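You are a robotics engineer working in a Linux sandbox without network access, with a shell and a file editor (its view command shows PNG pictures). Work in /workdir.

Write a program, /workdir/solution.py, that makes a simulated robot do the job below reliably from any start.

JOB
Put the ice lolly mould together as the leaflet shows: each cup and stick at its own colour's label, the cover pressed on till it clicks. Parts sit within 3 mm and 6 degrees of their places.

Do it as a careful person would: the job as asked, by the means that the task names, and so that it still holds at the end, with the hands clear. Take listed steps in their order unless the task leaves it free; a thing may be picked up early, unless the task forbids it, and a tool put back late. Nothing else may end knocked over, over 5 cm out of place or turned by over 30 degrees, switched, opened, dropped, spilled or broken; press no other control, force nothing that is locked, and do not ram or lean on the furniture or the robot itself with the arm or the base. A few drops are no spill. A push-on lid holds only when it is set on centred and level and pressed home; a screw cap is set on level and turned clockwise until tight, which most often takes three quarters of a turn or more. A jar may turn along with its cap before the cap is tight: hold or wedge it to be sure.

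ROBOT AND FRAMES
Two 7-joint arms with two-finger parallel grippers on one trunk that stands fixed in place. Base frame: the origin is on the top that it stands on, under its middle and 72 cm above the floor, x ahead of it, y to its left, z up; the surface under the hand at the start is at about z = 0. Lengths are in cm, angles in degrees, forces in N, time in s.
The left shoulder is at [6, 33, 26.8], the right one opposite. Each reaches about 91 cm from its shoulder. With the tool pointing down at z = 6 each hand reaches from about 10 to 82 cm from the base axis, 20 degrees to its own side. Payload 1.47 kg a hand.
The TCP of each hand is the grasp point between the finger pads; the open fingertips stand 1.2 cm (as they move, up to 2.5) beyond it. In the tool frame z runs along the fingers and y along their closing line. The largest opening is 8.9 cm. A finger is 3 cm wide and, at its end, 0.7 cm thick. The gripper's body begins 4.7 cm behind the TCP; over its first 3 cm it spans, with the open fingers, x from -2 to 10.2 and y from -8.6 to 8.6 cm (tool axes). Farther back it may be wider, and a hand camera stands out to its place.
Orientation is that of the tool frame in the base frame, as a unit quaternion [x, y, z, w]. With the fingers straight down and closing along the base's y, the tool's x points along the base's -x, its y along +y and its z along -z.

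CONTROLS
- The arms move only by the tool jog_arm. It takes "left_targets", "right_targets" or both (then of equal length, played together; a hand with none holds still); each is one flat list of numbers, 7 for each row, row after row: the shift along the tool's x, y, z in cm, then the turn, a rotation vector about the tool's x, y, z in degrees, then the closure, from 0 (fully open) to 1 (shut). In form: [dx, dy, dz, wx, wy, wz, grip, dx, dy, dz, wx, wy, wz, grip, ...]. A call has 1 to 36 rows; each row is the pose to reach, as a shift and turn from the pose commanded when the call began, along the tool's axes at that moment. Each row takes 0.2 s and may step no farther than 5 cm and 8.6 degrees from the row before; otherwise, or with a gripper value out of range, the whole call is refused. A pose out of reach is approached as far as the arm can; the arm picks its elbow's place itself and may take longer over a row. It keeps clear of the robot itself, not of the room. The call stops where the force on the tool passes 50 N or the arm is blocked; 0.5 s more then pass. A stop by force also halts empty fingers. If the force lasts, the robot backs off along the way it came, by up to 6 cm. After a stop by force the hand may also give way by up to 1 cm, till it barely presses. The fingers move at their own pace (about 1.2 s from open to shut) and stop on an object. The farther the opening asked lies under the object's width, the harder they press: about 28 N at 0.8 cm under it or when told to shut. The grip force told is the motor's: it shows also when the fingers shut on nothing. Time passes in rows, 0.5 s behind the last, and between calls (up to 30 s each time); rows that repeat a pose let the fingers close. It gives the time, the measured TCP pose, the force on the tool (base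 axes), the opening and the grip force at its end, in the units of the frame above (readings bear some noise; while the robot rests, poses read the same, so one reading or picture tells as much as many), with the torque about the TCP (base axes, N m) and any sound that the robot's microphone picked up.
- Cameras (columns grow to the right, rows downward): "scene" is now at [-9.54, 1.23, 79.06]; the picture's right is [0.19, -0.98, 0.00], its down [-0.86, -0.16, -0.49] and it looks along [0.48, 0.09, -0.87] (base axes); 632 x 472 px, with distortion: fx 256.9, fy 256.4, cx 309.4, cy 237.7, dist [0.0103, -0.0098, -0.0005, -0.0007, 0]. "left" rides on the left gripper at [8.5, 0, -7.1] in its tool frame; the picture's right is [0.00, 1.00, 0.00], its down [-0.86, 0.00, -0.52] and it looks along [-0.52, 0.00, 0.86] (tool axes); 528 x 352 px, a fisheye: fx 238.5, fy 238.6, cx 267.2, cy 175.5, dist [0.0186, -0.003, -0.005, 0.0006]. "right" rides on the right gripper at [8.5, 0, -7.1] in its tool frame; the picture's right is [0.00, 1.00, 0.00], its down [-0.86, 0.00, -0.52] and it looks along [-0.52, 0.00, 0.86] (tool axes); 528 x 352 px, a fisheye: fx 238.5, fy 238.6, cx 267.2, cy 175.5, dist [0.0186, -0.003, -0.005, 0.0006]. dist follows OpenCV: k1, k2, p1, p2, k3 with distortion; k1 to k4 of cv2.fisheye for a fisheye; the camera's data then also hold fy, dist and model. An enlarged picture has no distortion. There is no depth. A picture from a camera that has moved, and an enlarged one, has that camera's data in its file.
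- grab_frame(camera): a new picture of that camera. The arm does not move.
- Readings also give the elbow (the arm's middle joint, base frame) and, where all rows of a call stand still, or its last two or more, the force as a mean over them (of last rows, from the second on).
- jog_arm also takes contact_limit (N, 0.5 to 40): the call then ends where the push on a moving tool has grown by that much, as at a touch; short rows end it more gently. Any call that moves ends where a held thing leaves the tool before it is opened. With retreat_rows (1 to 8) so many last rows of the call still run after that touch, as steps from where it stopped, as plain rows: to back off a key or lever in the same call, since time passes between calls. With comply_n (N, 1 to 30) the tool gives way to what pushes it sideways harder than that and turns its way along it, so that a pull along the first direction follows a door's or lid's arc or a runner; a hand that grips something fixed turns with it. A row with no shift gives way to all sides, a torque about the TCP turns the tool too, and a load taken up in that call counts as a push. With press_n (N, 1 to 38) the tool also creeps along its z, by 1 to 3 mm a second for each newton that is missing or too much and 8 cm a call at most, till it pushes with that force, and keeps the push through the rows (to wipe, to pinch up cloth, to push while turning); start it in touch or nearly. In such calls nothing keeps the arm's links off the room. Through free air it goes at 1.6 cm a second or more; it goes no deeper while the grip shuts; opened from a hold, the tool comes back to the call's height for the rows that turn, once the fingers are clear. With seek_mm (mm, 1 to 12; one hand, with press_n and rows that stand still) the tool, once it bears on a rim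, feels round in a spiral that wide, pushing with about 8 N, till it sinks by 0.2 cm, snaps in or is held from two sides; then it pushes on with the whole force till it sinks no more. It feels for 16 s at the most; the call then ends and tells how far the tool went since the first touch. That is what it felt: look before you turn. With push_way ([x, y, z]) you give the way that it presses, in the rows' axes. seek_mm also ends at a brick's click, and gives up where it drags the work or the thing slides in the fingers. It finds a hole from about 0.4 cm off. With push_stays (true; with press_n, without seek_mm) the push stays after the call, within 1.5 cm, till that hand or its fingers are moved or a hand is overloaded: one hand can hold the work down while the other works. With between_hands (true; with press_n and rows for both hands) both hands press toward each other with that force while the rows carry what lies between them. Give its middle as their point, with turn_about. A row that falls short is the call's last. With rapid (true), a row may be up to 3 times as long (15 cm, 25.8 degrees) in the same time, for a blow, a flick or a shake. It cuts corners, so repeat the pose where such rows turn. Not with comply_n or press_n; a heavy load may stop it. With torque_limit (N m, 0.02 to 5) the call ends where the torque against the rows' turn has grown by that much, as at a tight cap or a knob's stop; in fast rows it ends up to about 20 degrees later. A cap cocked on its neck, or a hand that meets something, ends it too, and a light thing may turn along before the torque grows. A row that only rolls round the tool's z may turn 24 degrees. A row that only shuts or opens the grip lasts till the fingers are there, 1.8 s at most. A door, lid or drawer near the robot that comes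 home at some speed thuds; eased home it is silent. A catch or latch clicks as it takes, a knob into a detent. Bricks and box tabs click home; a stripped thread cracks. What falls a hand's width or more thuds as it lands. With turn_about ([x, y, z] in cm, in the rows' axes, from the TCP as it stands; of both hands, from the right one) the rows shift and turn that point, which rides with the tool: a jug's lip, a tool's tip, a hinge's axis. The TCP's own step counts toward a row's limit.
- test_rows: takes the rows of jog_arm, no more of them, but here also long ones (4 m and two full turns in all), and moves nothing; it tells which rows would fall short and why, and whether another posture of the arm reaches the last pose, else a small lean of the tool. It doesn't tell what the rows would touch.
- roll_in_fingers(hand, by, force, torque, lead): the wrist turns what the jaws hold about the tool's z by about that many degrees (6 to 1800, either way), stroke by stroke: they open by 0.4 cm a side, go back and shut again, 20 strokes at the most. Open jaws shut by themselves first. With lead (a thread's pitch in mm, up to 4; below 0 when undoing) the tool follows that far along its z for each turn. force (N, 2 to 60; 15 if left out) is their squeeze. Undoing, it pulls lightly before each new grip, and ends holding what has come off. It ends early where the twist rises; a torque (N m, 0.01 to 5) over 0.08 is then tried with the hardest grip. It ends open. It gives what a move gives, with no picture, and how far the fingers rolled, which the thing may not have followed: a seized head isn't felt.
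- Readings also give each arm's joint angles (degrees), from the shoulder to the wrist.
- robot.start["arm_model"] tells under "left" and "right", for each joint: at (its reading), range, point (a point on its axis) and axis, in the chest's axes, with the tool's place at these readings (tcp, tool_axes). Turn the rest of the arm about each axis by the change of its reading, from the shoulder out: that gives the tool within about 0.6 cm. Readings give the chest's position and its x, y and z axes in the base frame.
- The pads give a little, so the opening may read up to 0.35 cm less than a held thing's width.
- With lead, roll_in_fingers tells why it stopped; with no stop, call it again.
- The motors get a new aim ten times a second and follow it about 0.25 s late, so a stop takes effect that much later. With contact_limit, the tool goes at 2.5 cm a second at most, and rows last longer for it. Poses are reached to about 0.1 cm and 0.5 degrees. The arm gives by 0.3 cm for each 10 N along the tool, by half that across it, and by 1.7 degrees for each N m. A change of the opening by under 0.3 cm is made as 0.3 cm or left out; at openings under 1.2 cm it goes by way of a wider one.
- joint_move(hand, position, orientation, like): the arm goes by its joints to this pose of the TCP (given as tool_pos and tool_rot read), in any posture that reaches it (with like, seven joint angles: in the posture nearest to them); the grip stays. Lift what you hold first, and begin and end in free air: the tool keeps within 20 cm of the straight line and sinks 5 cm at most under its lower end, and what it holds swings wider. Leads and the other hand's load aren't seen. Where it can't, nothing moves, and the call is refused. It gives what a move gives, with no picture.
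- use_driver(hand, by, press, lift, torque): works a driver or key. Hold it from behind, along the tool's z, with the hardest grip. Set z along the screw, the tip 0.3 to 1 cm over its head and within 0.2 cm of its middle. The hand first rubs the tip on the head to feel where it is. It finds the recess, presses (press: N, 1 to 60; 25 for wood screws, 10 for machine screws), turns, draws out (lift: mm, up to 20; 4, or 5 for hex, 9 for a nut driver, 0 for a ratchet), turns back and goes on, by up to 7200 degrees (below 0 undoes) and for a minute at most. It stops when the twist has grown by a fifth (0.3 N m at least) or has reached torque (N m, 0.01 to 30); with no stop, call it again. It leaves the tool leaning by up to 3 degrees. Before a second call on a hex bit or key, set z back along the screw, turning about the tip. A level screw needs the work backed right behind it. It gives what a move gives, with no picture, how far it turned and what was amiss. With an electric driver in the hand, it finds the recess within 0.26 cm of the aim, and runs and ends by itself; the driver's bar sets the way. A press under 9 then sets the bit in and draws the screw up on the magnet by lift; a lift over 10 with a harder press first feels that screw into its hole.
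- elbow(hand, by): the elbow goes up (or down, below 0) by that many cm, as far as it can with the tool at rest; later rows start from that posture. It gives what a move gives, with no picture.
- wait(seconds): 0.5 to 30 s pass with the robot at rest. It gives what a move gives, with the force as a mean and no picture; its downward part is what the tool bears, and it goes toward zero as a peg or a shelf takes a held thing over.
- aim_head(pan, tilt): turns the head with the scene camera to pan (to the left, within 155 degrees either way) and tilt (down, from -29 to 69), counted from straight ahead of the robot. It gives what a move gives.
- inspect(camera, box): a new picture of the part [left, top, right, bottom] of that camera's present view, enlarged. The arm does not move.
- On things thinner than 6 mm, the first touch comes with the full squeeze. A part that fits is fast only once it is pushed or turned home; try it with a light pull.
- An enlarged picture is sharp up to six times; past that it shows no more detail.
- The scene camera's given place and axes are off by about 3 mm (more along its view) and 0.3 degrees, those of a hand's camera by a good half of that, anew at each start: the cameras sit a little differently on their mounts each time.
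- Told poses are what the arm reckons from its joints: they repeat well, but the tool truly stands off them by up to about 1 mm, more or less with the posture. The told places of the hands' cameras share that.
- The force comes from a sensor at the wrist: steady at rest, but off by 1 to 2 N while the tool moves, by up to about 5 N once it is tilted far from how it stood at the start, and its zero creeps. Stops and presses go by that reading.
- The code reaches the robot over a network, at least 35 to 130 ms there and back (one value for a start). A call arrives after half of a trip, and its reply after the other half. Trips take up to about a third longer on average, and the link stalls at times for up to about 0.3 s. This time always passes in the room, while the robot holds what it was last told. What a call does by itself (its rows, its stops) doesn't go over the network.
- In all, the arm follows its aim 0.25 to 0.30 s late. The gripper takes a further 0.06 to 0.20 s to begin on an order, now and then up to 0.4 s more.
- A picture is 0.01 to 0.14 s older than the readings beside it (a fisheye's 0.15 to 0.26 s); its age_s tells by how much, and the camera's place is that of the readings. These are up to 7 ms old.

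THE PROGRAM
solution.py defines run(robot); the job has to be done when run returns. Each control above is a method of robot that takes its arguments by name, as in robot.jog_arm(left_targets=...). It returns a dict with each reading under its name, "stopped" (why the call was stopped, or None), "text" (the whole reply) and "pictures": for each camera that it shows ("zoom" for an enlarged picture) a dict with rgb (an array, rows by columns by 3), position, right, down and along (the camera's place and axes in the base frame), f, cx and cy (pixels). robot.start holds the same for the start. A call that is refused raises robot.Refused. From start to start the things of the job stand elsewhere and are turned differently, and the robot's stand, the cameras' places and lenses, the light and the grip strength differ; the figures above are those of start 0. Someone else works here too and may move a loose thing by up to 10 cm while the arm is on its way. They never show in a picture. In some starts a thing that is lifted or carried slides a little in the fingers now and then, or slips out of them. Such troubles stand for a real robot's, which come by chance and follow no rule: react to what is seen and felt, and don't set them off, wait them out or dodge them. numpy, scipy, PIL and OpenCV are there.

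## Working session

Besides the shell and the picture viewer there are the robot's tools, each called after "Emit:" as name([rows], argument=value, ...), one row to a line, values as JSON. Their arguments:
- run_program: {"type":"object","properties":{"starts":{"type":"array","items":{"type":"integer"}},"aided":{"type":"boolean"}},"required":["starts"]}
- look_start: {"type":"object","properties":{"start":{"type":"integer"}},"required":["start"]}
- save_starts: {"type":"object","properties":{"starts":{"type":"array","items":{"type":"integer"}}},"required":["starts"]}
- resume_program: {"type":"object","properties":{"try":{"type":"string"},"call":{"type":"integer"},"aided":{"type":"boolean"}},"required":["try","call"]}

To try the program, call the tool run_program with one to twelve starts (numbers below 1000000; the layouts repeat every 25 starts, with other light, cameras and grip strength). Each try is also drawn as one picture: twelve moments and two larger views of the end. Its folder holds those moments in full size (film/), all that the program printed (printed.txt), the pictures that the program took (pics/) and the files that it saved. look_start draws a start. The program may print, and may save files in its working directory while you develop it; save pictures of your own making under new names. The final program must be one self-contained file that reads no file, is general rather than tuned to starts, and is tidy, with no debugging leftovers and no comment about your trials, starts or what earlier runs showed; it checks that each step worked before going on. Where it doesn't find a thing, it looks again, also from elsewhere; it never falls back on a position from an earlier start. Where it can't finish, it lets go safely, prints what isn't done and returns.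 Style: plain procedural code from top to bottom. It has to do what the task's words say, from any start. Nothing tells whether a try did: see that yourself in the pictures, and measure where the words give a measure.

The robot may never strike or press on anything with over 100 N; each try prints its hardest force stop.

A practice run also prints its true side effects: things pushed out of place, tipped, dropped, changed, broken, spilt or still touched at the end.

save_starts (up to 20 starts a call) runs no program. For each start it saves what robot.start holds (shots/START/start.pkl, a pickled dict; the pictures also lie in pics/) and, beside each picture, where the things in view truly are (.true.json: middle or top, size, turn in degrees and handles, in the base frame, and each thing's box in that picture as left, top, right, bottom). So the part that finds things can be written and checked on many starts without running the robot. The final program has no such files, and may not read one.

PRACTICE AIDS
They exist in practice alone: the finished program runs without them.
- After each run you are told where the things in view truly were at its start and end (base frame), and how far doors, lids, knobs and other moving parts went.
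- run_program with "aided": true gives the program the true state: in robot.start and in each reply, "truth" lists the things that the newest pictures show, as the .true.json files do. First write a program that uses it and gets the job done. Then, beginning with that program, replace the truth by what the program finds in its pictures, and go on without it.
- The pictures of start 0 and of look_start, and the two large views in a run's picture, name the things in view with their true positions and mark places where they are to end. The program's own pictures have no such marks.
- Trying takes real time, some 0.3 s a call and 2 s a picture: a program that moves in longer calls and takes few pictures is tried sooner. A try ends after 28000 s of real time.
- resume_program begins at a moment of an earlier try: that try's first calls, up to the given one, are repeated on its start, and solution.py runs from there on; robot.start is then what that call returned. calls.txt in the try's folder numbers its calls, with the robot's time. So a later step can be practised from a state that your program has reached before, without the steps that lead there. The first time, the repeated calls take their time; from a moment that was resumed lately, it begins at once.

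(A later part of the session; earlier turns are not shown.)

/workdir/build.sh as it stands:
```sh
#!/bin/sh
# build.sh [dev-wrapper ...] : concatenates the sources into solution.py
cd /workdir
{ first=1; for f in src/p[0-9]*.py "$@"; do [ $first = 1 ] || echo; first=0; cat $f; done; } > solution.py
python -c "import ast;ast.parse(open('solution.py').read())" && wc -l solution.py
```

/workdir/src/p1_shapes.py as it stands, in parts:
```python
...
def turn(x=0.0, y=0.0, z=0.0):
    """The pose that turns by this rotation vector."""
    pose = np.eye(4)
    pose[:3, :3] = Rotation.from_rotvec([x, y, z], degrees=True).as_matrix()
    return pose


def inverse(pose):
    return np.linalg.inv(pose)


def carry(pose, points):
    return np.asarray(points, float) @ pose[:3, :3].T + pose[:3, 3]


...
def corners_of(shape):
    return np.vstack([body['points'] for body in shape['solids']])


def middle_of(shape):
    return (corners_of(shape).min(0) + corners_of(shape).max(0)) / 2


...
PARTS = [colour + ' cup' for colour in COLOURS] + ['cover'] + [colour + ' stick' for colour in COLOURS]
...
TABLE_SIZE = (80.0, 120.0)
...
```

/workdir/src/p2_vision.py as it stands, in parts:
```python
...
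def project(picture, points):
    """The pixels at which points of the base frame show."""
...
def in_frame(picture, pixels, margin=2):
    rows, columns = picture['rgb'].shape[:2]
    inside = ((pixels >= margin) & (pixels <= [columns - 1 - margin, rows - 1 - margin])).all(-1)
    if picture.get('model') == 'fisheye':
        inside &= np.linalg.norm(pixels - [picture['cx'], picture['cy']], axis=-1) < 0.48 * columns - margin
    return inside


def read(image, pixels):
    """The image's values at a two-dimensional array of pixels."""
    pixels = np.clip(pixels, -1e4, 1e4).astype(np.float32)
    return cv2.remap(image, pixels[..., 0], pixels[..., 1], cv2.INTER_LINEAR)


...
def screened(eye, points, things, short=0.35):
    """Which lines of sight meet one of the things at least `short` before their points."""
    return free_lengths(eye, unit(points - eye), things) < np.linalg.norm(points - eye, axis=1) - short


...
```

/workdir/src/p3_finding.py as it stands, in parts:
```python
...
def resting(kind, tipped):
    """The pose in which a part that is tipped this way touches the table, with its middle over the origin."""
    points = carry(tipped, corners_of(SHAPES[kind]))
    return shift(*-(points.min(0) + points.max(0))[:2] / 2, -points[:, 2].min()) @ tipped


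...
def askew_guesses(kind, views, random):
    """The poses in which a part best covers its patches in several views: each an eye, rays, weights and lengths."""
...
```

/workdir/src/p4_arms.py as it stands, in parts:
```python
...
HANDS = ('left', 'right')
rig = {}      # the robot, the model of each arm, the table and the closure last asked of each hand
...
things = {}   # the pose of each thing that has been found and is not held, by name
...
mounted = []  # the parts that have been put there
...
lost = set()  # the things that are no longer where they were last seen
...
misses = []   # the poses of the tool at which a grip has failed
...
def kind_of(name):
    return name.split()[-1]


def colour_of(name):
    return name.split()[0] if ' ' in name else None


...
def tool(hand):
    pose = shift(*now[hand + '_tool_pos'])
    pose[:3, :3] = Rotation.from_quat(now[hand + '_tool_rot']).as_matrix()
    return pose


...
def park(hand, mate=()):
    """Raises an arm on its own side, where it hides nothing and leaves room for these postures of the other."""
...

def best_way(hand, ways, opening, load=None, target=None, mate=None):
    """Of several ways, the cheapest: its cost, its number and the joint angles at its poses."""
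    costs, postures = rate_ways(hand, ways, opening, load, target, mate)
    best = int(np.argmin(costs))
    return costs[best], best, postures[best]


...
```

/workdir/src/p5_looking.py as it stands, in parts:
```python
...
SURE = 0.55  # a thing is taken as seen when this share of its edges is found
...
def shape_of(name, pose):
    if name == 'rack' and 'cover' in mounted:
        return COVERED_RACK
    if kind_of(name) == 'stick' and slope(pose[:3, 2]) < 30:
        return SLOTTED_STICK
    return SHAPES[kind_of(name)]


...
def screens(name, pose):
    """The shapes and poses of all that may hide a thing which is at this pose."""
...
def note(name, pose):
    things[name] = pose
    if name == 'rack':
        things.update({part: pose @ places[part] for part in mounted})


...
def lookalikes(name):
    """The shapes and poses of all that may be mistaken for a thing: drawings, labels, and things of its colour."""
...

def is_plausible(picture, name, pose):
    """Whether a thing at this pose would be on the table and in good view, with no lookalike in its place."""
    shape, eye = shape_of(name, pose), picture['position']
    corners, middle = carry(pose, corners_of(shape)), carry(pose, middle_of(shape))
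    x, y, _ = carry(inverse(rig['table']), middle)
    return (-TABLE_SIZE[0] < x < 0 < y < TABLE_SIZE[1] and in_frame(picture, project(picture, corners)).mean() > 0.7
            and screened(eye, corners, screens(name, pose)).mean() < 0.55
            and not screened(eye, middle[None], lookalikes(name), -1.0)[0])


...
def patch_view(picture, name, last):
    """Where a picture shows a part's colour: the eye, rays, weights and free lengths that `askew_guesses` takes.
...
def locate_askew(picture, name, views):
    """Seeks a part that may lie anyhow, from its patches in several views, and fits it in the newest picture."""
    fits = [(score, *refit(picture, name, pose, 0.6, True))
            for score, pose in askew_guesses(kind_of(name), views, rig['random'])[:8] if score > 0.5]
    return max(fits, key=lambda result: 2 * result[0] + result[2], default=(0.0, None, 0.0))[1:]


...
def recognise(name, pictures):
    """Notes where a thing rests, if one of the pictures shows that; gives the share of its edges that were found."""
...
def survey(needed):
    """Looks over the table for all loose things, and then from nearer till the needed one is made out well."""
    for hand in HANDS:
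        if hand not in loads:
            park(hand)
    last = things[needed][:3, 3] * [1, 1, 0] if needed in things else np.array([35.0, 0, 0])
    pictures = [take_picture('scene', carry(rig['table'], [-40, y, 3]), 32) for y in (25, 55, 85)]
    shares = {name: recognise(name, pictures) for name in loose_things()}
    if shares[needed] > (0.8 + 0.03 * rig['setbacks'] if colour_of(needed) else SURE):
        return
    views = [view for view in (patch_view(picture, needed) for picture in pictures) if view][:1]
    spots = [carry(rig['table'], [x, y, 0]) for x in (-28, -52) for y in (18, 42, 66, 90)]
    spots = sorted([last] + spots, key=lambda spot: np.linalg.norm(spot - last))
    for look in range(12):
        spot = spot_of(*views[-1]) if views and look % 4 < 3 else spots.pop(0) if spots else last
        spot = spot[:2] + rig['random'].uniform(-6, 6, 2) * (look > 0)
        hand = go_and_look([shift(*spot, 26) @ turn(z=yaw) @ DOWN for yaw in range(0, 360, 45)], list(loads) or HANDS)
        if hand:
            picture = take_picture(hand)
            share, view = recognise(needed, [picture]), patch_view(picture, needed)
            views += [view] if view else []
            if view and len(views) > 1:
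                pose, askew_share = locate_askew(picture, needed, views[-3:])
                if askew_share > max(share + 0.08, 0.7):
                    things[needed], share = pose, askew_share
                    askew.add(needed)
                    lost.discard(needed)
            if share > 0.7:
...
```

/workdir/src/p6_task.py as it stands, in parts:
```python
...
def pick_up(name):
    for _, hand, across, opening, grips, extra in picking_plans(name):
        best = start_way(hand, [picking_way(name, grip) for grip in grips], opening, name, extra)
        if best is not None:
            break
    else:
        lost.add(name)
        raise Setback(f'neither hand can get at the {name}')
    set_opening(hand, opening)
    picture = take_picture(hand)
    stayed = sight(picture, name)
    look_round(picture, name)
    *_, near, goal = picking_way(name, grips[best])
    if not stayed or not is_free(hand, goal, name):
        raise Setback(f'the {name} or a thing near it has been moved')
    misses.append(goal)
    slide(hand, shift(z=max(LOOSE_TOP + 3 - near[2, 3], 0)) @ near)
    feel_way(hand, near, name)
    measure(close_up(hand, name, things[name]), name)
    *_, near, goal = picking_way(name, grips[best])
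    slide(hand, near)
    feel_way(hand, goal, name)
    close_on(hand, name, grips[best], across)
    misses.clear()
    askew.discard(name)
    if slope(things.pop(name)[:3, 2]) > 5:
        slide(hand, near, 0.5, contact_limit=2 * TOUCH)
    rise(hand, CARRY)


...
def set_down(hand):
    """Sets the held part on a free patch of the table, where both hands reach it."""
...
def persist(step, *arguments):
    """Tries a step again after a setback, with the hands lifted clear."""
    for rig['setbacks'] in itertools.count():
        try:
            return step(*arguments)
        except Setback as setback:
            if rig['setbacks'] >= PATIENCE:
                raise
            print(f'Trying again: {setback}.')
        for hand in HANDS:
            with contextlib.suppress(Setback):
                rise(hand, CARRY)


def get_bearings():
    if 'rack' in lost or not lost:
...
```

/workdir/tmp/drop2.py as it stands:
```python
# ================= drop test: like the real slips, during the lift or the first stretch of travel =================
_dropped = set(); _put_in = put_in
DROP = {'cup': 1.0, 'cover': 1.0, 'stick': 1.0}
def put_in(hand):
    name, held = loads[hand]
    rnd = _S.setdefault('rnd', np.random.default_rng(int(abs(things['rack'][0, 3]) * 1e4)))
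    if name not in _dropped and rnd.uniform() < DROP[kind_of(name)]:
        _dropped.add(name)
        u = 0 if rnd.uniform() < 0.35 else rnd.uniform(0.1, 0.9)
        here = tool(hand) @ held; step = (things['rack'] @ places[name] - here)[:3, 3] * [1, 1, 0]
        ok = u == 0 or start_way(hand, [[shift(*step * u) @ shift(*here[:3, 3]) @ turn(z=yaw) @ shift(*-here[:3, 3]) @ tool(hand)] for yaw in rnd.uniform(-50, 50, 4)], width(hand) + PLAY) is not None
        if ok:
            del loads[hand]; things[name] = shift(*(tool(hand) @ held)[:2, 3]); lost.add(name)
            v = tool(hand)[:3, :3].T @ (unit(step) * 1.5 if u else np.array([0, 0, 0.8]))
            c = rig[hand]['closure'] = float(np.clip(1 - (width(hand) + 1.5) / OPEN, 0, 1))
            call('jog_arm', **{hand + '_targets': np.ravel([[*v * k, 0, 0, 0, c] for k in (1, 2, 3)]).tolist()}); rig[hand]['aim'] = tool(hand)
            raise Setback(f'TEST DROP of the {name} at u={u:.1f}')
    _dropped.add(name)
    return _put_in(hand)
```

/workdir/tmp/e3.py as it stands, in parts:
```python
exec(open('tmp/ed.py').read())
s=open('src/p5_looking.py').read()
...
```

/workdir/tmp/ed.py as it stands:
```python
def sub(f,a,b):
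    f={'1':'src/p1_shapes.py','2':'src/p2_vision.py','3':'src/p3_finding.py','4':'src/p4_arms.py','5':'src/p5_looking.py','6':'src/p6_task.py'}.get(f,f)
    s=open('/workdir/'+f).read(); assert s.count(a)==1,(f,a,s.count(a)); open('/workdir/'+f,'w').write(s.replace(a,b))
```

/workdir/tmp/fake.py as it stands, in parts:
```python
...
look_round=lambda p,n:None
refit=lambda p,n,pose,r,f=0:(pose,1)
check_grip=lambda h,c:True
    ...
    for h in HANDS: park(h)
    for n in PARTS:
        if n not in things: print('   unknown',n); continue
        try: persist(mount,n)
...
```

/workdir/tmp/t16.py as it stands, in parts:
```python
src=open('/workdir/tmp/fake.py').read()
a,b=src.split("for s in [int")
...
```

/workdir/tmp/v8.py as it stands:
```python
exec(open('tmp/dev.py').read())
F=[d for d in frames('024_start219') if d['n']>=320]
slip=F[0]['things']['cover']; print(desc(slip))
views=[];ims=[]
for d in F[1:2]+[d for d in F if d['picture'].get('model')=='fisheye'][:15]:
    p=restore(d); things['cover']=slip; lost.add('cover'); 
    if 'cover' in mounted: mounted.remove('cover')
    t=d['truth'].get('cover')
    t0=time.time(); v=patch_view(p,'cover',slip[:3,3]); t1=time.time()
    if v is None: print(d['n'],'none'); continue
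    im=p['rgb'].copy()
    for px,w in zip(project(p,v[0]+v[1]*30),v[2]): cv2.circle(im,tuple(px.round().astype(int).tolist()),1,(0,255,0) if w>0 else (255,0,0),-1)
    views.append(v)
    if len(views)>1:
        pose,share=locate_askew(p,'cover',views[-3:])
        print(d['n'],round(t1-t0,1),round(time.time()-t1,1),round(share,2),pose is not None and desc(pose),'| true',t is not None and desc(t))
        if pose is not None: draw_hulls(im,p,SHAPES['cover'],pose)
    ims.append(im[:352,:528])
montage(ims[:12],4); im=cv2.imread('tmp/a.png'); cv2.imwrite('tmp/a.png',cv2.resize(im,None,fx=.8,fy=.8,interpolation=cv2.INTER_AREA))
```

```bash
cd /workdir && export OMP_NUM_THREADS=1; cat > tmp/e4.py <<'E'
exec(open('tmp/ed.py').read())
sub('5','''def is_plausible(picture, name, pose):
    """Whether a thing at this pose would be on the table and in good view, with no lookalike in its place."""
    shape, eye = shape_of(name, pose), picture['position']
    corners, middle = carry(pose, corners_of(shape)), carry(pose, middle_of(shape))
    x, y, _ = carry(inverse(rig['table']), middle)
    return (-TABLE_SIZE[0] < x < 0 < y < TABLE_SIZE[1] and in_frame(picture, project(picture, corners)).mean() > 0.7
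            and screened(eye, corners, screens(name, pose)).mean() < 0.55
            and not screened(eye, middle[None], lookalikes(name), -1.0)[0])
''','''def is_in_view(picture, name, pose):
    corners = carry(pose, corners_of(shape_of(name, pose)))
    return (in_frame(picture, project(picture, corners)).mean() > 0.7
            and screened(picture['position'], corners, screens(name, pose)).mean() < 0.55)


def is_plausible(picture, name, pose):
    """Whether a thing at this pose would be on the table and in good view, with no lookalike in its place."""
    middle = carry(pose, middle_of(shape_of(name, pose)))
    x, y, _ = carry(inverse(rig['table']), middle)
    return (-TABLE_SIZE[0] < x < 0 < y < TABLE_SIZE[1] and is_in_view(picture, name, pose)
            and not screened(picture['position'], middle[None], lookalikes(name), -1.0)[0])
''')
sub('5','''            for score, pose in askew_guesses(kind_of(name), views, rig['random'])[:8] if score > 0.5]''',
'''            for score, pose in askew_guesses(kind_of(name), views, rig['random'])[:8]
            if score > 0.5 and is_in_view(picture, name, pose)]''')
sub('5','''    for hand in HANDS:
        if hand not in loads:
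            park(hand)
    last =''','''    park_empty_hands()
    last =''')
sub('5',"if colour_of(needed) else SURE","if needed in PARTS else SURE")
sub('5',"(patch_view(picture, needed) for picture in pictures) if view][:1]","(patch_view(picture, needed, last) for picture in pictures) if view][:1]")
sub('5',"recognise(needed, [picture]), patch_view(picture, needed)","recognise(needed, [picture]), patch_view(picture, needed, last)")
sub('4','''def best_way(hand, ways''','''def park_empty_hands():
    """Parks the lower hand first, as it may be in the other's way."""
    for hand in sorted(HANDS, key=lambda hand: tool(hand)[2, 3]):
        if hand not in loads:
            with contextlib.suppress(Blocked):
                park(hand)


def best_way(hand, ways''')
sub('6','''    for hand in HANDS:
        with contextlib.suppress(Setback):
            if hand in loads:
                set_down(hand)
            park(hand)''','''    with contextlib.suppress(Setback):
        for hand in list(loads):
            set_down(hand)
    with contextlib.suppress(Setback):
        park_empty_hands()''')
E
python tmp/e4.py; python tmp/v8.py;  grep -n -B14 "orange cup has been moved" runs/024_start202/log.txt | grep "orange\|##" | cut -c1-200 | head -60
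```

```text
[36.99 -5.21  0.  ] yaw 0.00 tilt 0.00
329 0.1 0.7 0.81 [34.41 -5.44  5.16] yaw -52.05 tilt 29.70 | true [33.7  -4.91  5.29] yaw 128.00 tilt 31.00
331 0.1 0.6 0.81 [34.51 -5.45  5.11] yaw -52.41 tilt 30.65 | true [33.7  -4.91  5.29] yaw 128.00 tilt 31.00
333 0.1 0.7 0.93 [34.44 -5.25  5.22] yaw -51.86 tilt 29.30 | true [33.7  -4.91  5.29] yaw 128.00 tilt 31.00
335 0.1 0.2 0.0 False | true [33.7  -4.91  5.29] yaw 128.00 tilt 31.00
337 none
343 0.0 0.4 0.86 [31.32 -7.6   4.19] yaw 113.32 tilt 137.33 | true [33.7  -4.91  5.29] yaw 128.00 tilt 31.00
346 0.0 0.3 0.13 [28.13 -2.72  0.65] yaw 129.90 tilt 173.63 | true [33.7  -4.91  5.29] yaw 128.00 tilt 31.00
353 none
356 none
363 0.1 0.6 0.76 [34.85 -5.18  6.56] yaw -51.36 tilt 37.09 | true [33.7  -4.91  5.29] yaw 128.00 tilt 31.00
365 0.1 0.7 0.82 [34.27 -5.17  5.15] yaw 127.83 tilt 29.88 | true [33.7  -4.91  5.29] yaw 128.00 tilt 31.00
367 0.1 0.7 0.81 [34.27 -5.29  5.28] yaw 128.19 tilt 30.58 | true [33.7  -4.91  5.29] yaw 128.00 tilt 31.00
394 0.1 0.7 0.8 [34.48 -5.77  5.23] yaw -51.57 tilt 30.78 | true [33.79 -5.22  5.29] yaw 129.00 tilt 31.00
396 0.1 0.7 0.85 [34.44 -5.51  5.21] yaw 128.30 tilt 30.43 | true [33.79 -5.22  5.29] yaw 129.00 tilt 31.00
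398 0.1 0.2 0.0 False | true [33.79 -5.22  5.29] yaw 129.00 tilt 31.00
542-      locate orange stick (45.25 -23.87 0.59 yaw 74.7 tilt 0.0) share 0.96 err 0.45 -0.67 -0.01 ang 1.3 truetilt 0 0.2s
543---- pick_up orange cup
549-      locate orange cup (22.61 9.45 1.18 yaw 76.8 tilt 85.4) share 0.76 err -0.15 -0.64 -1.92 ang 0.9 truetilt 85 0.2s
554-      refit orange cup (22.83 8.92 1.19 yaw 76.9 tilt 85.4) share 0.52 moved 0.57 0.0 err 0.07 -1.17 -1.91 ang 0.9 truetilt 85
555-      refit orange cup (22.82 8.92 1.19 yaw 76.9 tilt 85.4) share 0.52 moved 0.57 0.0 err 0.07 -1.17 -1.91 ang 0.9 truetilt 85
556:## Trying again: the orange cup has been moved.
558---- mount orange cup
559---- pick_up orange cup
563-      locate orange cup (22.66 9.19 1.23 yaw 76.9 tilt 85.4) share 0.71 err -0.09 -0.90 -1.87 ang 1.0 truetilt 85 0.3s
568-      refit orange cup (22.83 8.99 1.24 yaw 76.5 tilt 85.4) share 0.39 moved 0.26 0.4 err 0.05 -1.09 -1.86 ang 0.6 truetilt 85
569-      refit orange cup (22.16 9.16 1.25 yaw 75.9 tilt 85.4) share 0.37 moved 0.50 1.0 err -0.66 -0.91 -1.85 ang 0.4 truetilt 85
570:## Trying again: the orange cup has been moved.
582-      locate orange cup (23.28 10.51 1.19 yaw 76.2 tilt 85.4) share 0.60 err 0.48 0.43 -1.91 ang 0.5 truetilt 85 0.3s
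588-      refit orange cup (23.39 10.64 1.21 yaw 76.6 tilt 85.4) share 0.45 moved 0.17 0.7 err 0.64 0.55 -1.89 ang 1.0 truetilt 85
589-      refit orange cup (22.63 10.82 1.20 yaw 76.2 tilt 85.4) share 0.46 moved 0.72 0.3 err -0.19 0.75 -1.90 ang 0.4 truetilt 85
590:## Trying again: the orange cup has been moved.
602-      locate orange cup (22.65 9.38 1.22 yaw 76.8 tilt 85.4) share 0.71 err -0.11 -0.71 -1.87 ang 0.9 truetilt 85 0.2s
607-      refit orange cup (22.78 8.92 1.24 yaw 77.0 tilt 85.4) share 0.52 moved 0.48 0.0 err 0.02 -1.17 -1.86 ang 0.9 truetilt 85
608-      refit orange cup (22.09 9.13 1.24 yaw 83.2 tilt 85.4) share 0.14 moved 0.62 6.4 err -0.21 -1.04 -1.86 ang 7.2 truetilt 85
609:## Trying again: the orange cup has been moved.
637-      locate orange cup (22.94 10.60 1.19 yaw -104.2 tilt 85.4) share 0.59 err 0.11 0.53 -1.90 ang 0.5 truetilt 85 0.2s
643-      refit orange cup (22.71 10.81 1.20 yaw -103.7 tilt 85.4) share 0.41 moved 0.31 0.3 err -0.11 0.73 -1.90 ang 0.4 truetilt 85
644-      refit orange cup (22.71 10.81 1.20 yaw -103.7 tilt 85.4) share 0.42 moved 0.31 0.3 err -0.11 0.73 -1.90 ang 0.4 truetilt 85
645:## Trying again: the orange cup has been moved.
```

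```bash
cd /workdir && export OMP_NUM_THREADS=1; cat > tmp/e5.py <<'E'
exec(open('tmp/ed.py').read())
sub('6','''    misses.append(goal)
''','''    misses.append(goal)
    lost.add(name)
''')
sub('6','''    misses.clear()
''','''    misses.clear()
    lost.discard(name)
''')
sub('5',"if needed in PARTS else SURE):","if needed in PARTS else SURE) and not misses:")
E
python tmp/e5.py; ls tmp/fake_extra.py; cat tmp/smoke.py | head -30
cat > tmp/fake_cover.py <<'E'
src=open('/workdir/tmp/fake.py').read()
src=src.replace("    for n in PARTS:\n","""    for n in PARTS[:4]: things.pop(n,None); mounted.append(n)
    note('rack',things['rack']); things['cover']=things['cover']@resting('cover',turn(x=float(os.environ['ROLL']))); misses.clear()
    for n in ['cover']:
""").replace("refit=lambda","measure=lambda p,n:None\nrefit=lambda")
exec(src)
E
(ROLL=180 python tmp/fake_cover.py 0 2 4 6 8 10 12 13 > tmp/o1.txt 2>&1 &  ROLL=180 python tmp/fake_cover.py 1 3 5 7 9 11 19 > tmp/o2.txt 2>&1 & ROLL=75 python tmp/fake_cover.py 0 1 2 6 13 19 > tmp/o3.txt 2>&1; wait); cat tmp/o[123].txt; nproc
```

```text
exec(open('/workdir/tmp/dev.py').read())
# vision smoke test on recorded scene zooms: every thing's best sighting against the truth
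for run in sys.argv[1:]:
    F=frames(run); p=restore(F[0]); T=F[3]['truth'] | F[0]['truth']|F[1]['truth']|F[2]['truth']; out=[]
    st=pickle.load(open(f'/workdir/runs/{run}/start.pkl','rb')); lf=things.pop('leaflet'); things['leaflet']=locate(dict(st['pictures']['scene']),'leaflet')[0]
    if things['leaflet'] is None or apart(lf,things['leaflet'])[0]>1: out.append('LEAFLET!')
    for n in ['rack','wood stand',*PARTS]:
        sh=recognise(n,[d['picture'] for d in F[:3]])
        out.append(f"{n[0]+kind_of(n)[:2]}:{sh:.2f}"+(f"/{apart(things[n]@shift(z=4),T[n]@shift(z=4))[0]:.1f}" if n in things and n in T else '' if n in things else '!'))
    print(run,' '.join(out),flush=True)
   long route right 5
0 cover:r0/4.8 cover:l82F[[-0.6  0.8  0.1]] 36 11
2 cover:r0/4.8 cover:l72[[0.2 0.9 0.3]] 31 13
   long route right 5
4 cover:r0/4.8 cover:l79F[[-0.4  0.9  0.2]] 38 16
6 cover:r0/4.8 cover:l72[[0.2 0.9 0.3]] 34 10
   long route right 5
8 cover:r0/4.8 cover:l69[[0.6 0.7 0.4]] 36 8
10 cover:r0/4.8 cover:l56[[0.6 0.6 0.6]] 35 8
12 cover:r0/4.8 cover:l72[[0.2 0.9 0.3]] 31 8
13 cover:r0/4.8 cover:l78[[0.  1.  0.2]] 33 8
1 cover:r0/4.8 cover:l56[[0.6 0.6 0.6]] 33 14
3 cover:r0/4.8 cover:l85[[0.1 1.  0.1]] 38 17
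5 cover:r0/4.8 cover:l47[[0.5 0.6 0.7]] 34 21
7 cover:r0/4.8 cover:l69[[0.6 0.7 0.4]] 35 9
9 cover:l0/4.8 cover:r55[[ 0.3 -0.8  0.6]] 31 7
11 cover:l0/4.8 cover:r54[[-0.2 -0.8  0.6]] 36 8
19 cover:l0/4.8 cover:r75[[-0.1 -1.   0.3]] 32 7
   long route right 6
0 cover:r15/0.5 cover:l3[[0.4 0.9 0. ]] 39 11
1 cover:r15/0.5 cover:l36[[ 0.3  1.  -0. ]] 30 7
2 cover:r15/0.5 cover:l17[[-0.3  1.   0. ]] 29 8
6 cover:r21/0.5 cover:l37[[ 0.6  0.8 -0.2]] 39 7
13 cover:r15/0.5 cover:l24[[-0.3  1.   0. ]] 29 9
19 cover:l15/0.5 cover:r20[[ 0.5 -0.9  0. ]] 31 8
1ls: cannot access 'tmp/fake_extra.py': No such file or directory
```

```bash
cd /workdir && export OMP_NUM_THREADS=1; sed -e "s/^_dropped = set(); /_dropped = []; /" -e "s/if name not in _dropped and/if _dropped.count(name) < 2 and/" -e "s/_dropped.add(name)/_dropped.append(name)/" tmp/drop2.py > tmp/drop3.py; cat >> tmp/drop3.py <<'E'
_mount3 = mount
def mount(name):
    if name == 'cover': _mount3(name)
E
python tmp/smoke.py 016_start1 023_start163 023_start181; python tmp/fake.py 8 19; ./build.sh tmp/wrap.py tmp/drop3.py
```

```text
016_start1 rra:0.89/0.4 wst:0.73 ycu:0.99/0.4 pcu:0.95/0.3 gcu:1.00/0.4 ocu:1.00/0.3 cco:0.87/0.3 yst:1.00/0.2 pst:0.87/0.4 gst:1.00/0.4 ost:0.94/0.3
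023_start163 rra:0.69/0.5 wst:0.60 ycu:0.92/1.0 pcu:0.96/0.7 gcu:1.00/0.7 ocu:0.86/0.9 cco:0.81/0.6 yst:1.00/0.4 pst:0.76/0.3 gst:0.98/0.4 ost:0.80/0.4
023_start181 LEAFLET! rra:0.86/0.1 wst:0.24! ycu:0.99/0.1 pcu:0.99/0.1 gcu:1.00/0.1 ocu:1.00/0.1 cco:0.82/0.1 yst:0.00! pst:1.00/0.1 gst:0.54! ost:0.00!
Trying again: the green stick has to be gripped anew to pass it on.
8 yC:l0 pC:l0 gC:l0 oC:l0 cover:r0 yS:l0 pS:l0 gS:l0/2.2 gS:l0/1.3 gS:r7[[-0.7 -0.7  0.1]] oS:l0 154 33
19 yC:l0 pC:l0 gC:l0 oC:l0 cover:l0 yS:r0 pS:r0/1.3 pS:l3[[-0.3  0.9  0.2]] gS:l0 oS:l0/1.3 oS:r3[[-0.8 -0.5  0.3]] 138 22
1778 solution.py
```

Emit:
run_program(starts=[213,202,206,219,200,209,217,223], aided=true)

```text
start 213: the program ran to its end; ended at 249 s after 128 calls; force stops 0; side effects: lolly cover was dropped, not set down; picture: runs/025_start213/film.png
truly, at the start (base frame, cm): ice lolly rack middle [40.1, -3.5, 4.7], turned -99.0 degrees; orange lolly cup middle [44.2, 34.8, 3.8], turned 49.0 degrees; orange lolly stick middle [32.4, -32.8, 5.2], turned -127.0 degrees; green lolly cup middle [37.6, 17.9, 3.8], turned -8.0 degrees; green lolly stick middle [38.4, -24.8, 5.2], turned -127.0 degrees; purple lolly cup middle [23.3, 19.9, 3.8], turned 143.0 degrees; purple lolly stick middle [32.9, -46.9, 1.6], turned -89.0 degrees; yellow lolly cup middle [62.0, 28.8, 3.8], turned 164.0 degrees; yellow lolly stick middle [35.4, -28.8, 5.2], turned -127.0 degrees; lolly mould cover middle [27.3, 2.8, 1.0], turned -87.0 degrees; leaflet middle [58.8, 2.2, 13.3], turned -92.0 degrees; wooden drying stand middle [33.9, -30.8, 2.9], turned -127.0 degrees
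truly, at the end (base frame, cm): ice lolly rack middle [40.3, -3.7, 4.7], turned -99.0 degrees; orange lolly cup middle [44.2, 34.8, 3.8], turned 49.0 degrees; orange lolly stick middle [32.4, -32.8, 5.2], turned -127.0 degrees; green lolly cup middle [37.6, 17.9, 3.8], turned -8.0 degrees; green lolly stick middle [38.4, -24.8, 5.2], turned -127.0 degrees; purple lolly cup middle [23.3, 19.9, 3.8], turned 143.0 degrees; purple lolly stick middle [32.9, -46.9, 1.6], turned -89.0 degrees; yellow lolly cup middle [62.0, 28.8, 3.8], turned 164.0 degrees; yellow lolly stick middle [35.4, -28.8, 5.2], turned -127.0 degrees; lolly mould cover middle [40.3, -3.7, 8.0], turned -99.0 degrees
[21] Trying again: TEST DROP of the cover at u=0.0.
[40] Trying again: the cover has slipped out of the fingers.
[75] Trying again: TEST DROP of the cover at u=0.0.
[116] Trying again: the cover does not sit in its place.
[128] mounted 1 pictures 28 real 367 sim 248.5

start 202: the program ran to its end; ended at 466 s after 226 calls; force stops 0; side effects: none; picture: runs/025_start202/film.png
truly, at the start (base frame, cm): ice lolly rack middle [44.8, 11.4, 4.7], turned -85.0 degrees; orange lolly cup middle [16.3, 24.8, 3.8], turned -80.0 degrees; orange lolly stick middle [44.8, -23.2, 5.2], turned -104.0 degrees; green lolly cup middle [38.4, 28.6, 3.8], turned 98.0 degrees; green lolly stick middle [33.6, -9.3, 1.6], turned 100.0 degrees; purple lolly cup middle [24.3, 25.4, 3.8], turned 32.0 degrees; purple lolly stick middle [43.6, -28.1, 5.2], turned -104.0 degrees; yellow lolly cup middle [54.6, 34.5, 3.8], turned -114.0 degrees; yellow lolly stick middle [46.1, -18.4, 5.2], turned -104.0 degrees; lolly mould cover middle [19.8, 6.7, 1.0], turned -64.0 degrees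; wooden drying stand middle [45.5, -20.8, 2.9], turned -104.0 degrees; leaflet middle [64.4, 5.5, 13.3], turned -90.0 degrees
truly, at the end (base frame, cm): ice lolly rack middle [44.8, 11.4, 4.7], turned -85.0 degrees; orange lolly cup middle [16.3, 24.8, 3.8], turned -80.0 degrees; orange lolly stick middle [44.8, -23.2, 5.2], turned -104.0 degrees; green lolly cup middle [38.4, 28.6, 3.8], turned 98.0 degrees; green lolly stick middle [33.6, -9.3, 1.6], turned 100.0 degrees; purple lolly cup middle [24.3, 25.4, 3.8], turned 32.0 degrees; purple lolly stick middle [43.6, -28.1, 5.2], turned -104.0 degrees; yellow lolly cup middle [54.6, 34.5, 3.8], turned -114.0 degrees; yellow lolly stick middle [46.1, -18.4, 5.2], turned -104.0 degrees; lolly mould cover middle [39.9, 5.1, 2.6], turned -82.0 degrees
[22] Trying again: TEST DROP of the cover at u=0.0.
[63] Trying again: TEST DROP of the cover at u=0.6.
[73] Trying again: neither hand can get at the cover.
[85] Trying again: neither hand can get at the cover.
[95] Trying again: neither hand can get at the cover.
[105] Trying again: neither hand can get at the cover.
[119] Trying again: the cover is not where it was.
[132] Trying again: the cover is not where it was.
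[142] Trying again: neither hand can get at the cover.
[152] Trying again: neither hand can get at the cover.
[160] Trying again: neither hand can get at the cover.
[170] Trying again: neither hand can get at the cover.
[189] Trying again: the cover or a thing near it has been moved.
[189] Trying again: neither hand can get at the cover.
[207] Trying again: the cover is not where it was.
[223] Giving up: the fingers met something on their way to the cover. Not in place: yellow cup, purple cup, green cup, orange cup, cover, yellow stick, purple stick, green stick, orange stick
[226] mounted 0 pictures 82 real 691 sim 466.1

start 206: the program ran to its end; ended at 476 s after 263 calls; force stops 2, the hardest at 50 N; side effects: none; picture: runs/025_start206/film.png
truly, at the start (base frame, cm): ice lolly rack middle [28.4, -8.1, 4.7], turned -137.0 degrees; orange lolly cup middle [42.8, 30.9, 3.8], turned -103.0 degrees; orange lolly stick middle [4.3, -13.7, 5.2], turned -139.0 degrees; green lolly cup middle [42.6, 7.3, 3.8], turned 42.0 degrees; green lolly stick middle [11.9, -7.2, 5.2], turned -139.0 degrees; purple lolly cup middle [36.3, 22.5, 3.8], turned -175.0 degrees; purple lolly stick middle [0.5, -17.0, 5.2], turned -139.0 degrees; yellow lolly cup middle [47.2, 19.7, 3.8], turned 41.0 degrees; yellow lolly stick middle [8.1, -10.5, 5.2], turned -139.0 degrees; lolly mould cover middle [14.8, 20.6, 1.0], turned 38.0 degrees; leaflet middle [45.7, -15.1, 13.3], turned -136.0 degrees
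truly, at the end (base frame, cm): ice lolly rack middle [28.9, -9.9, 4.7], turned -139.0 degrees; orange lolly cup middle [42.8, 30.9, 3.8], turned -103.0 degrees; orange lolly stick middle [4.2, -13.6, 5.2], turned -138.0 degrees; green lolly cup middle [42.6, 7.3, 3.8], turned 42.0 degrees; green lolly stick middle [11.7, -7.0, 5.2], turned -138.0 degrees; purple lolly cup middle [36.3, 22.5, 3.8], turned -175.0 degrees; purple lolly stick middle [0.5, -17.0, 5.2], turned -138.0 degrees; yellow lolly cup middle [47.2, 19.7, 3.8], turned 41.0 degrees; yellow lolly stick middle [8.0, -10.3, 5.2], turned -138.0 degrees; lolly mould cover middle [28.9, -9.9, 8.0], turned -139.0 degrees
[13] Trying again: the right arm was stopped on its way: stopped (right hand): the force on the tool passed its limit at 50 N (the readings are from after the stop); the commanded pose is now the measured one.
[26] Trying again: the fingers met something on their way to the cover.
[53] Trying again: TEST DROP of the cover at u=0.9.
[114] Trying again: the rack has been moved.
[145] Trying again: TEST DROP of the cover at u=0.6.
[178] Trying again: the rack has been moved.
[202] Trying again: the cover does not sit in its place.
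[263] mounted 1 pictures 69 real 595 sim 476.2

start 219: the program ran to its end; ended at 501 s after 172 calls; force stops 0; side effects: none; picture: runs/025_start219/film.png
truly, at the start (base frame, cm): ice lolly rack middle [39.2, -4.5, 4.7], turned 87.0 degrees; orange lolly cup middle [37.2, 25.6, 3.8], turned -107.0 degrees; orange lolly stick middle [31.7, -32.1, 1.6], turned 173.0 degrees; green lolly cup middle [44.8, 14.1, 3.8], turned 108.0 degrees; green lolly stick middle [41.9, -24.2, 5.2], turned -70.0 degrees; purple lolly cup middle [20.7, 11.1, 3.8], turned 92.0 degrees; purple lolly stick middle [45.5, -52.6, 1.6], turned -5.0 degrees; yellow lolly cup middle [30.6, 36.6, 3.8], turned -121.0 degrees; yellow lolly stick middle [43.6, -28.9, 5.2], turned -70.0 degrees; lolly mould cover middle [17.5, -9.2, 1.0], turned 78.0 degrees; wooden drying stand middle [44.4, -31.3, 2.9], turned -70.0 degrees; leaflet middle [64.5, -1.3, 13.3], turned -90.0 degrees
truly, at the end (base frame, cm): ice lolly rack middle [39.2, -4.5, 4.7], turned 87.0 degrees; orange lolly cup middle [37.2, 25.6, 3.8], turned -107.0 degrees; orange lolly stick middle [31.7, -32.1, 1.6], turned 173.0 degrees; green lolly cup middle [44.8, 14.1, 3.8], turned 108.0 degrees; green lolly stick middle [41.9, -24.2, 5.2], turned -70.0 degrees; purple lolly cup middle [20.7, 11.1, 3.8], turned 92.0 degrees; purple lolly stick middle [45.5, -52.6, 1.6], turned -5.0 degrees; yellow lolly cup middle [30.6, 36.6, 3.8], turned -121.0 degrees; yellow lolly stick middle [43.6, -28.9, 5.2], turned -70.0 degrees; lolly mould cover middle [29.4, -5.5, 1.0], turned 90.0 degrees
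[21] Trying again: the cover has been moved.
[43] Trying again: TEST DROP of the cover at u=0.6.
[53] Trying again: neither hand can get at the cover.
[62] Trying again: neither hand can get at the cover.
[70] Trying again: neither hand can get at the cover.
[78] Trying again: neither hand can get at the cover.
[87] Trying again: neither hand can get at the cover.
[97] Trying again: neither hand can get at the cover.
[106] Trying again: neither hand can get at the cover.
[114] Trying again: neither hand can get at the cover.
[122] Trying again: neither hand can get at the cover.
[131] Trying again: neither hand can get at the cover.
[141] Trying again: neither hand can get at the cover.
[151] Trying again: neither hand can get at the cover.
[160] Trying again: neither hand can get at the cover.
[169] Giving up: neither hand can get at the cover. Not in place: yellow cup, purple cup, green cup, orange cup, cover, yellow stick, purple stick, green stick, orange stick
[172] mounted 0 pictures 70 real 778 sim 500.7

start 200: the program ran to its end; ended at 370 s after 213 calls; force stops 2, the hardest at 53 N; side effects: none; picture: runs/025_start200/film.png
truly, at the start (base frame, cm): ice lolly rack middle [39.6, 9.4, 4.7], turned -15.0 degrees; orange lolly cup middle [30.8, 51.3, 3.8], turned 3.0 degrees; orange lolly stick middle [49.6, -16.6, 5.2], turned -85.0 degrees; green lolly cup middle [35.7, 40.4, 3.8], turned 168.0 degrees; green lolly stick middle [26.2, -8.1, 1.6], turned 28.0 degrees; purple lolly cup middle [26.6, 35.5, 3.8], turned 107.0 degrees; purple lolly stick middle [50.0, -21.6, 5.2], turned -85.0 degrees; yellow lolly cup middle [48.7, 35.9, 3.8], turned 180.0 degrees; yellow lolly stick middle [49.2, -11.6, 5.2], turned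 -85.0 degrees; lolly mould cover middle [16.4, 15.6, 1.0], turned 89.0 degrees; wooden drying stand middle [49.4, -14.1, 2.9], turned -85.0 degrees; leaflet middle [64.3, 22.3, 13.3], turned -89.0 degrees
truly, at the end (base frame, cm): ice lolly rack middle [40.4, 9.3, 4.7], turned -15.0 degrees; orange lolly cup middle [30.8, 51.3, 3.8], turned 3.0 degrees; orange lolly stick middle [49.6, -16.6, 5.2], turned -85.0 degrees; green lolly cup middle [35.7, 40.4, 3.8], turned 168.0 degrees; green lolly stick middle [26.2, -8.1, 1.6], turned 28.0 degrees; purple lolly cup middle [26.6, 35.5, 3.8], turned 107.0 degrees; purple lolly stick middle [50.0, -21.6, 5.2], turned -85.0 degrees; yellow lolly cup middle [48.7, 35.9, 3.8], turned 180.0 degrees; yellow lolly stick middle [49.2, -11.6, 5.2], turned -85.0 degrees; lolly mould cover middle [40.4, 9.3, 8.0], turned -15.0 degrees
[26] Trying again: TEST DROP of the cover at u=0.0.
[52] Trying again: TEST DROP of the cover at u=0.8.
[66] Trying again: neither hand can get at the cover.
[89] Trying again: neither hand can get at the cover.
[112] Trying again: the rack has been moved.
[137] Trying again: the cover does not sit in its place.
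[154] Trying again: the cover has not clicked.
[175] Trying again: the cover does not sit in its place.
[213] mounted 1 pictures 47 real 504 sim 369.6

start 209: the program ran to its end; ended at 178 s after 100 calls; force stops 0; side effects: none; picture: runs/025_start209/film.png
truly, at the start (base frame, cm): ice lolly rack middle [41.3, -3.4, 4.7], turned -88.0 degrees; orange lolly cup middle [23.7, 35.1, 3.8], turned 21.0 degrees; orange lolly stick middle [43.0, -35.8, 5.2], turned -76.0 degrees; green lolly cup middle [41.8, 16.9, 3.8], turned 77.0 degrees; green lolly stick middle [40.7, -26.1, 5.2], turned -76.0 degrees; purple lolly cup middle [27.3, 22.0, 3.8], turned -64.0 degrees; purple lolly stick middle [24.9, -36.3, 1.6], turned -111.0 degrees; yellow lolly cup middle [42.7, 30.3, 3.8], turned 169.0 degrees; yellow lolly stick middle [41.8, -31.0, 5.2], turned -76.0 degrees; lolly mould cover middle [21.8, 1.2, 1.0], turned -139.0 degrees; leaflet middle [62.5, -10.8, 13.3], turned -83.0 degrees; wooden drying stand middle [42.4, -33.4, 2.9], turned -76.0 degrees
truly, at the end (base frame, cm): ice lolly rack middle [41.4, -3.4, 4.7], turned -88.0 degrees; orange lolly cup middle [23.7, 35.1, 3.8], turned 21.0 degrees; orange lolly stick middle [43.0, -35.8, 5.2], turned -76.0 degrees; green lolly cup middle [41.8, 16.9, 3.8], turned 77.0 degrees; green lolly stick middle [40.7, -26.1, 5.2], turned -76.0 degrees; purple lolly cup middle [27.3, 22.0, 3.8], turned -64.0 degrees; purple lolly stick middle [24.9, -36.3, 1.6], turned -111.0 degrees; yellow lolly cup middle [42.7, 30.3, 3.8], turned 169.0 degrees; yellow lolly stick middle [41.8, -31.0, 5.2], turned -76.0 degrees; lolly mould cover middle [41.4, -3.4, 8.0], turned -88.0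 degrees
[23] Trying again: TEST DROP of the cover at u=0.1.
[42] Trying again: TEST DROP of the cover at u=0.0.
[100] mounted 1 pictures 21 real 266 sim 178.0

start 217: the program ran to its end; ended at 478 s after 159 calls; force stops 0; side effects: none; picture: runs/025_start217/film.png
truly, at the start (base frame, cm): ice lolly rack middle [35.1, 8.9, 4.7], turned -90.0 degrees; orange lolly cup middle [46.0, 45.0, 3.8], turned 121.0 degrees; orange lolly stick middle [41.8, -22.6, 5.2], turned -74.0 degrees; green lolly cup middle [46.2, 25.0, 3.8], turned 151.0 degrees; green lolly stick middle [39.1, -13.0, 5.2], turned -74.0 degrees; purple lolly cup middle [28.3, 31.1, 3.8], turned -162.0 degrees; purple lolly stick middle [53.6, -35.3, 1.6], turned -3.0 degrees; yellow lolly cup middle [52.0, 33.8, 3.8], turned 104.0 degrees; yellow lolly stick middle [40.5, -17.8, 5.2], turned -74.0 degrees; lolly mould cover middle [19.8, 10.4, 1.0], turned 56.0 degrees; wooden drying stand middle [41.2, -20.2, 2.9], turned -74.0 degrees; leaflet middle [64.4, 5.5, 13.3], turned -89.0 degrees
truly, at the end (base frame, cm): ice lolly rack middle [35.2, 8.9, 4.7], turned -89.0 degrees; orange lolly cup middle [46.0, 45.0, 3.8], turned 121.0 degrees; orange lolly stick middle [41.8, -22.6, 5.2], turned -74.0 degrees; green lolly cup middle [46.2, 25.0, 3.8], turned 151.0 degrees; green lolly stick middle [39.1, -13.0, 5.2], turned -74.0 degrees; purple lolly cup middle [28.3, 31.1, 3.8], turned -162.0 degrees; purple lolly stick middle [53.6, -35.3, 1.6], turned -3.0 degrees; yellow lolly cup middle [52.0, 33.8, 3.8], turned 104.0 degrees; yellow lolly stick middle [40.5, -17.8, 5.2], turned -74.0 degrees; lolly mould cover middle [29.2, 13.4, 1.2], turned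 102.0 degrees
[23] Trying again: TEST DROP of the cover at u=0.5.
[29] Trying again: neither hand can get at the cover.
[35] Trying again: neither hand can get at the cover.
[44] Trying again: neither hand can get at the cover.
[54] Trying again: neither hand can get at the cover.
[64] Trying again: neither hand can get at the cover.
[74] Trying again: neither hand can get at the cover.
[83] Trying again: neither hand can get at the cover.
[91] Trying again: neither hand can get at the cover.
[99] Trying again: neither hand can get at the cover.
[108] Trying again: neither hand can get at the cover.
[118] Trying again: neither hand can get at the cover.
[127] Trying again: neither hand can get at the cover.
[136] Trying again: neither hand can get at the cover.
[146] Trying again: neither hand can get at the cover.
[156] Giving up: neither hand can get at the cover. Not in place: yellow cup, purple cup, green cup, orange cup, cover, yellow stick, purple stick, green stick, orange stick
[159] mounted 0 pictures 65 real 743 sim 478.1

start 223: the program ran to its end; ended at 598 s after 235 calls; force stops 0; side effects: none; picture: runs/025_start223/film.png
truly, at the start (base frame, cm): ice lolly rack middle [39.9, 18.0, 4.7], turned -92.0 degrees; orange lolly cup middle [27.4, 40.8, 3.8], turned -75.0 degrees; orange lolly stick middle [39.1, -11.9, 5.2], turned -82.0 degrees; green lolly cup middle [49.5, 24.8, 3.8], turned -21.0 degrees; green lolly stick middle [37.8, -2.0, 5.2], turned -82.0 degrees; purple lolly cup middle [24.7, 30.9, 3.8], turned 91.0 degrees; purple lolly stick middle [33.5, -28.5, 1.6], turned 38.0 degrees; yellow lolly cup middle [48.7, 46.7, 3.8], turned 12.0 degrees; yellow lolly stick middle [38.4, -6.9, 5.2], turned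 -82.0 degrees; lolly mould cover middle [19.8, 14.2, 1.0], turned -110.0 degrees; wooden drying stand middle [38.8, -9.4, 2.9], turned -82.0 degrees; leaflet middle [63.9, 17.0, 13.3], turned -90.0 degrees
truly, at the end (base frame, cm): ice lolly rack middle [40.4, 17.9, 4.7], turned -91.0 degrees; orange lolly cup middle [27.4, 40.8, 3.8], turned -75.0 degrees; orange lolly stick middle [39.1, -11.9, 5.2], turned -82.0 degrees; green lolly cup middle [49.5, 24.8, 3.8], turned -21.0 degrees; green lolly stick middle [37.8, -2.0, 5.2], turned -82.0 degrees; purple lolly cup middle [24.7, 30.9, 3.8], turned 91.0 degrees; purple lolly stick middle [33.5, -28.5, 1.6], turned 38.0 degrees; yellow lolly cup middle [48.7, 46.7, 3.8], turned 12.0 degrees; yellow lolly stick middle [38.4, -6.9, 5.2], turned -82.0 degrees; lolly mould cover middle [34.5, 14.3, 1.2], turned -94.0 degrees
[27] Trying again: TEST DROP of the cover at u=0.4.
[64] Trying again: TEST DROP of the cover at u=0.1.
[79] Trying again: neither hand can get at the cover.
[91] Trying again: neither hand can get at the cover.
[103] Trying again: neither hand can get at the cover.
[115] Trying again: neither hand can get at the cover.
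[130] Trying again: neither hand can get at the cover.
[143] Trying again: neither hand can get at the cover.
[153] Trying again: neither hand can get at the cover.
[165] Trying again: neither hand can get at the cover.
[176] Trying again: neither hand can get at the cover.
[187] Trying again: neither hand can get at the cover.
[200] Trying again: neither hand can get at the cover.
[210] Trying again: neither hand can get at the cover.
[220] Trying again: neither hand can get at the cover.
[231] Giving up: neither hand can get at the cover. Not in place: yellow cup, purple cup, green cup, orange cup, cover, yellow stick, purple stick, green stick, orange stick
[235] mounted 0 pictures 70 real 861 sim 597.5
```

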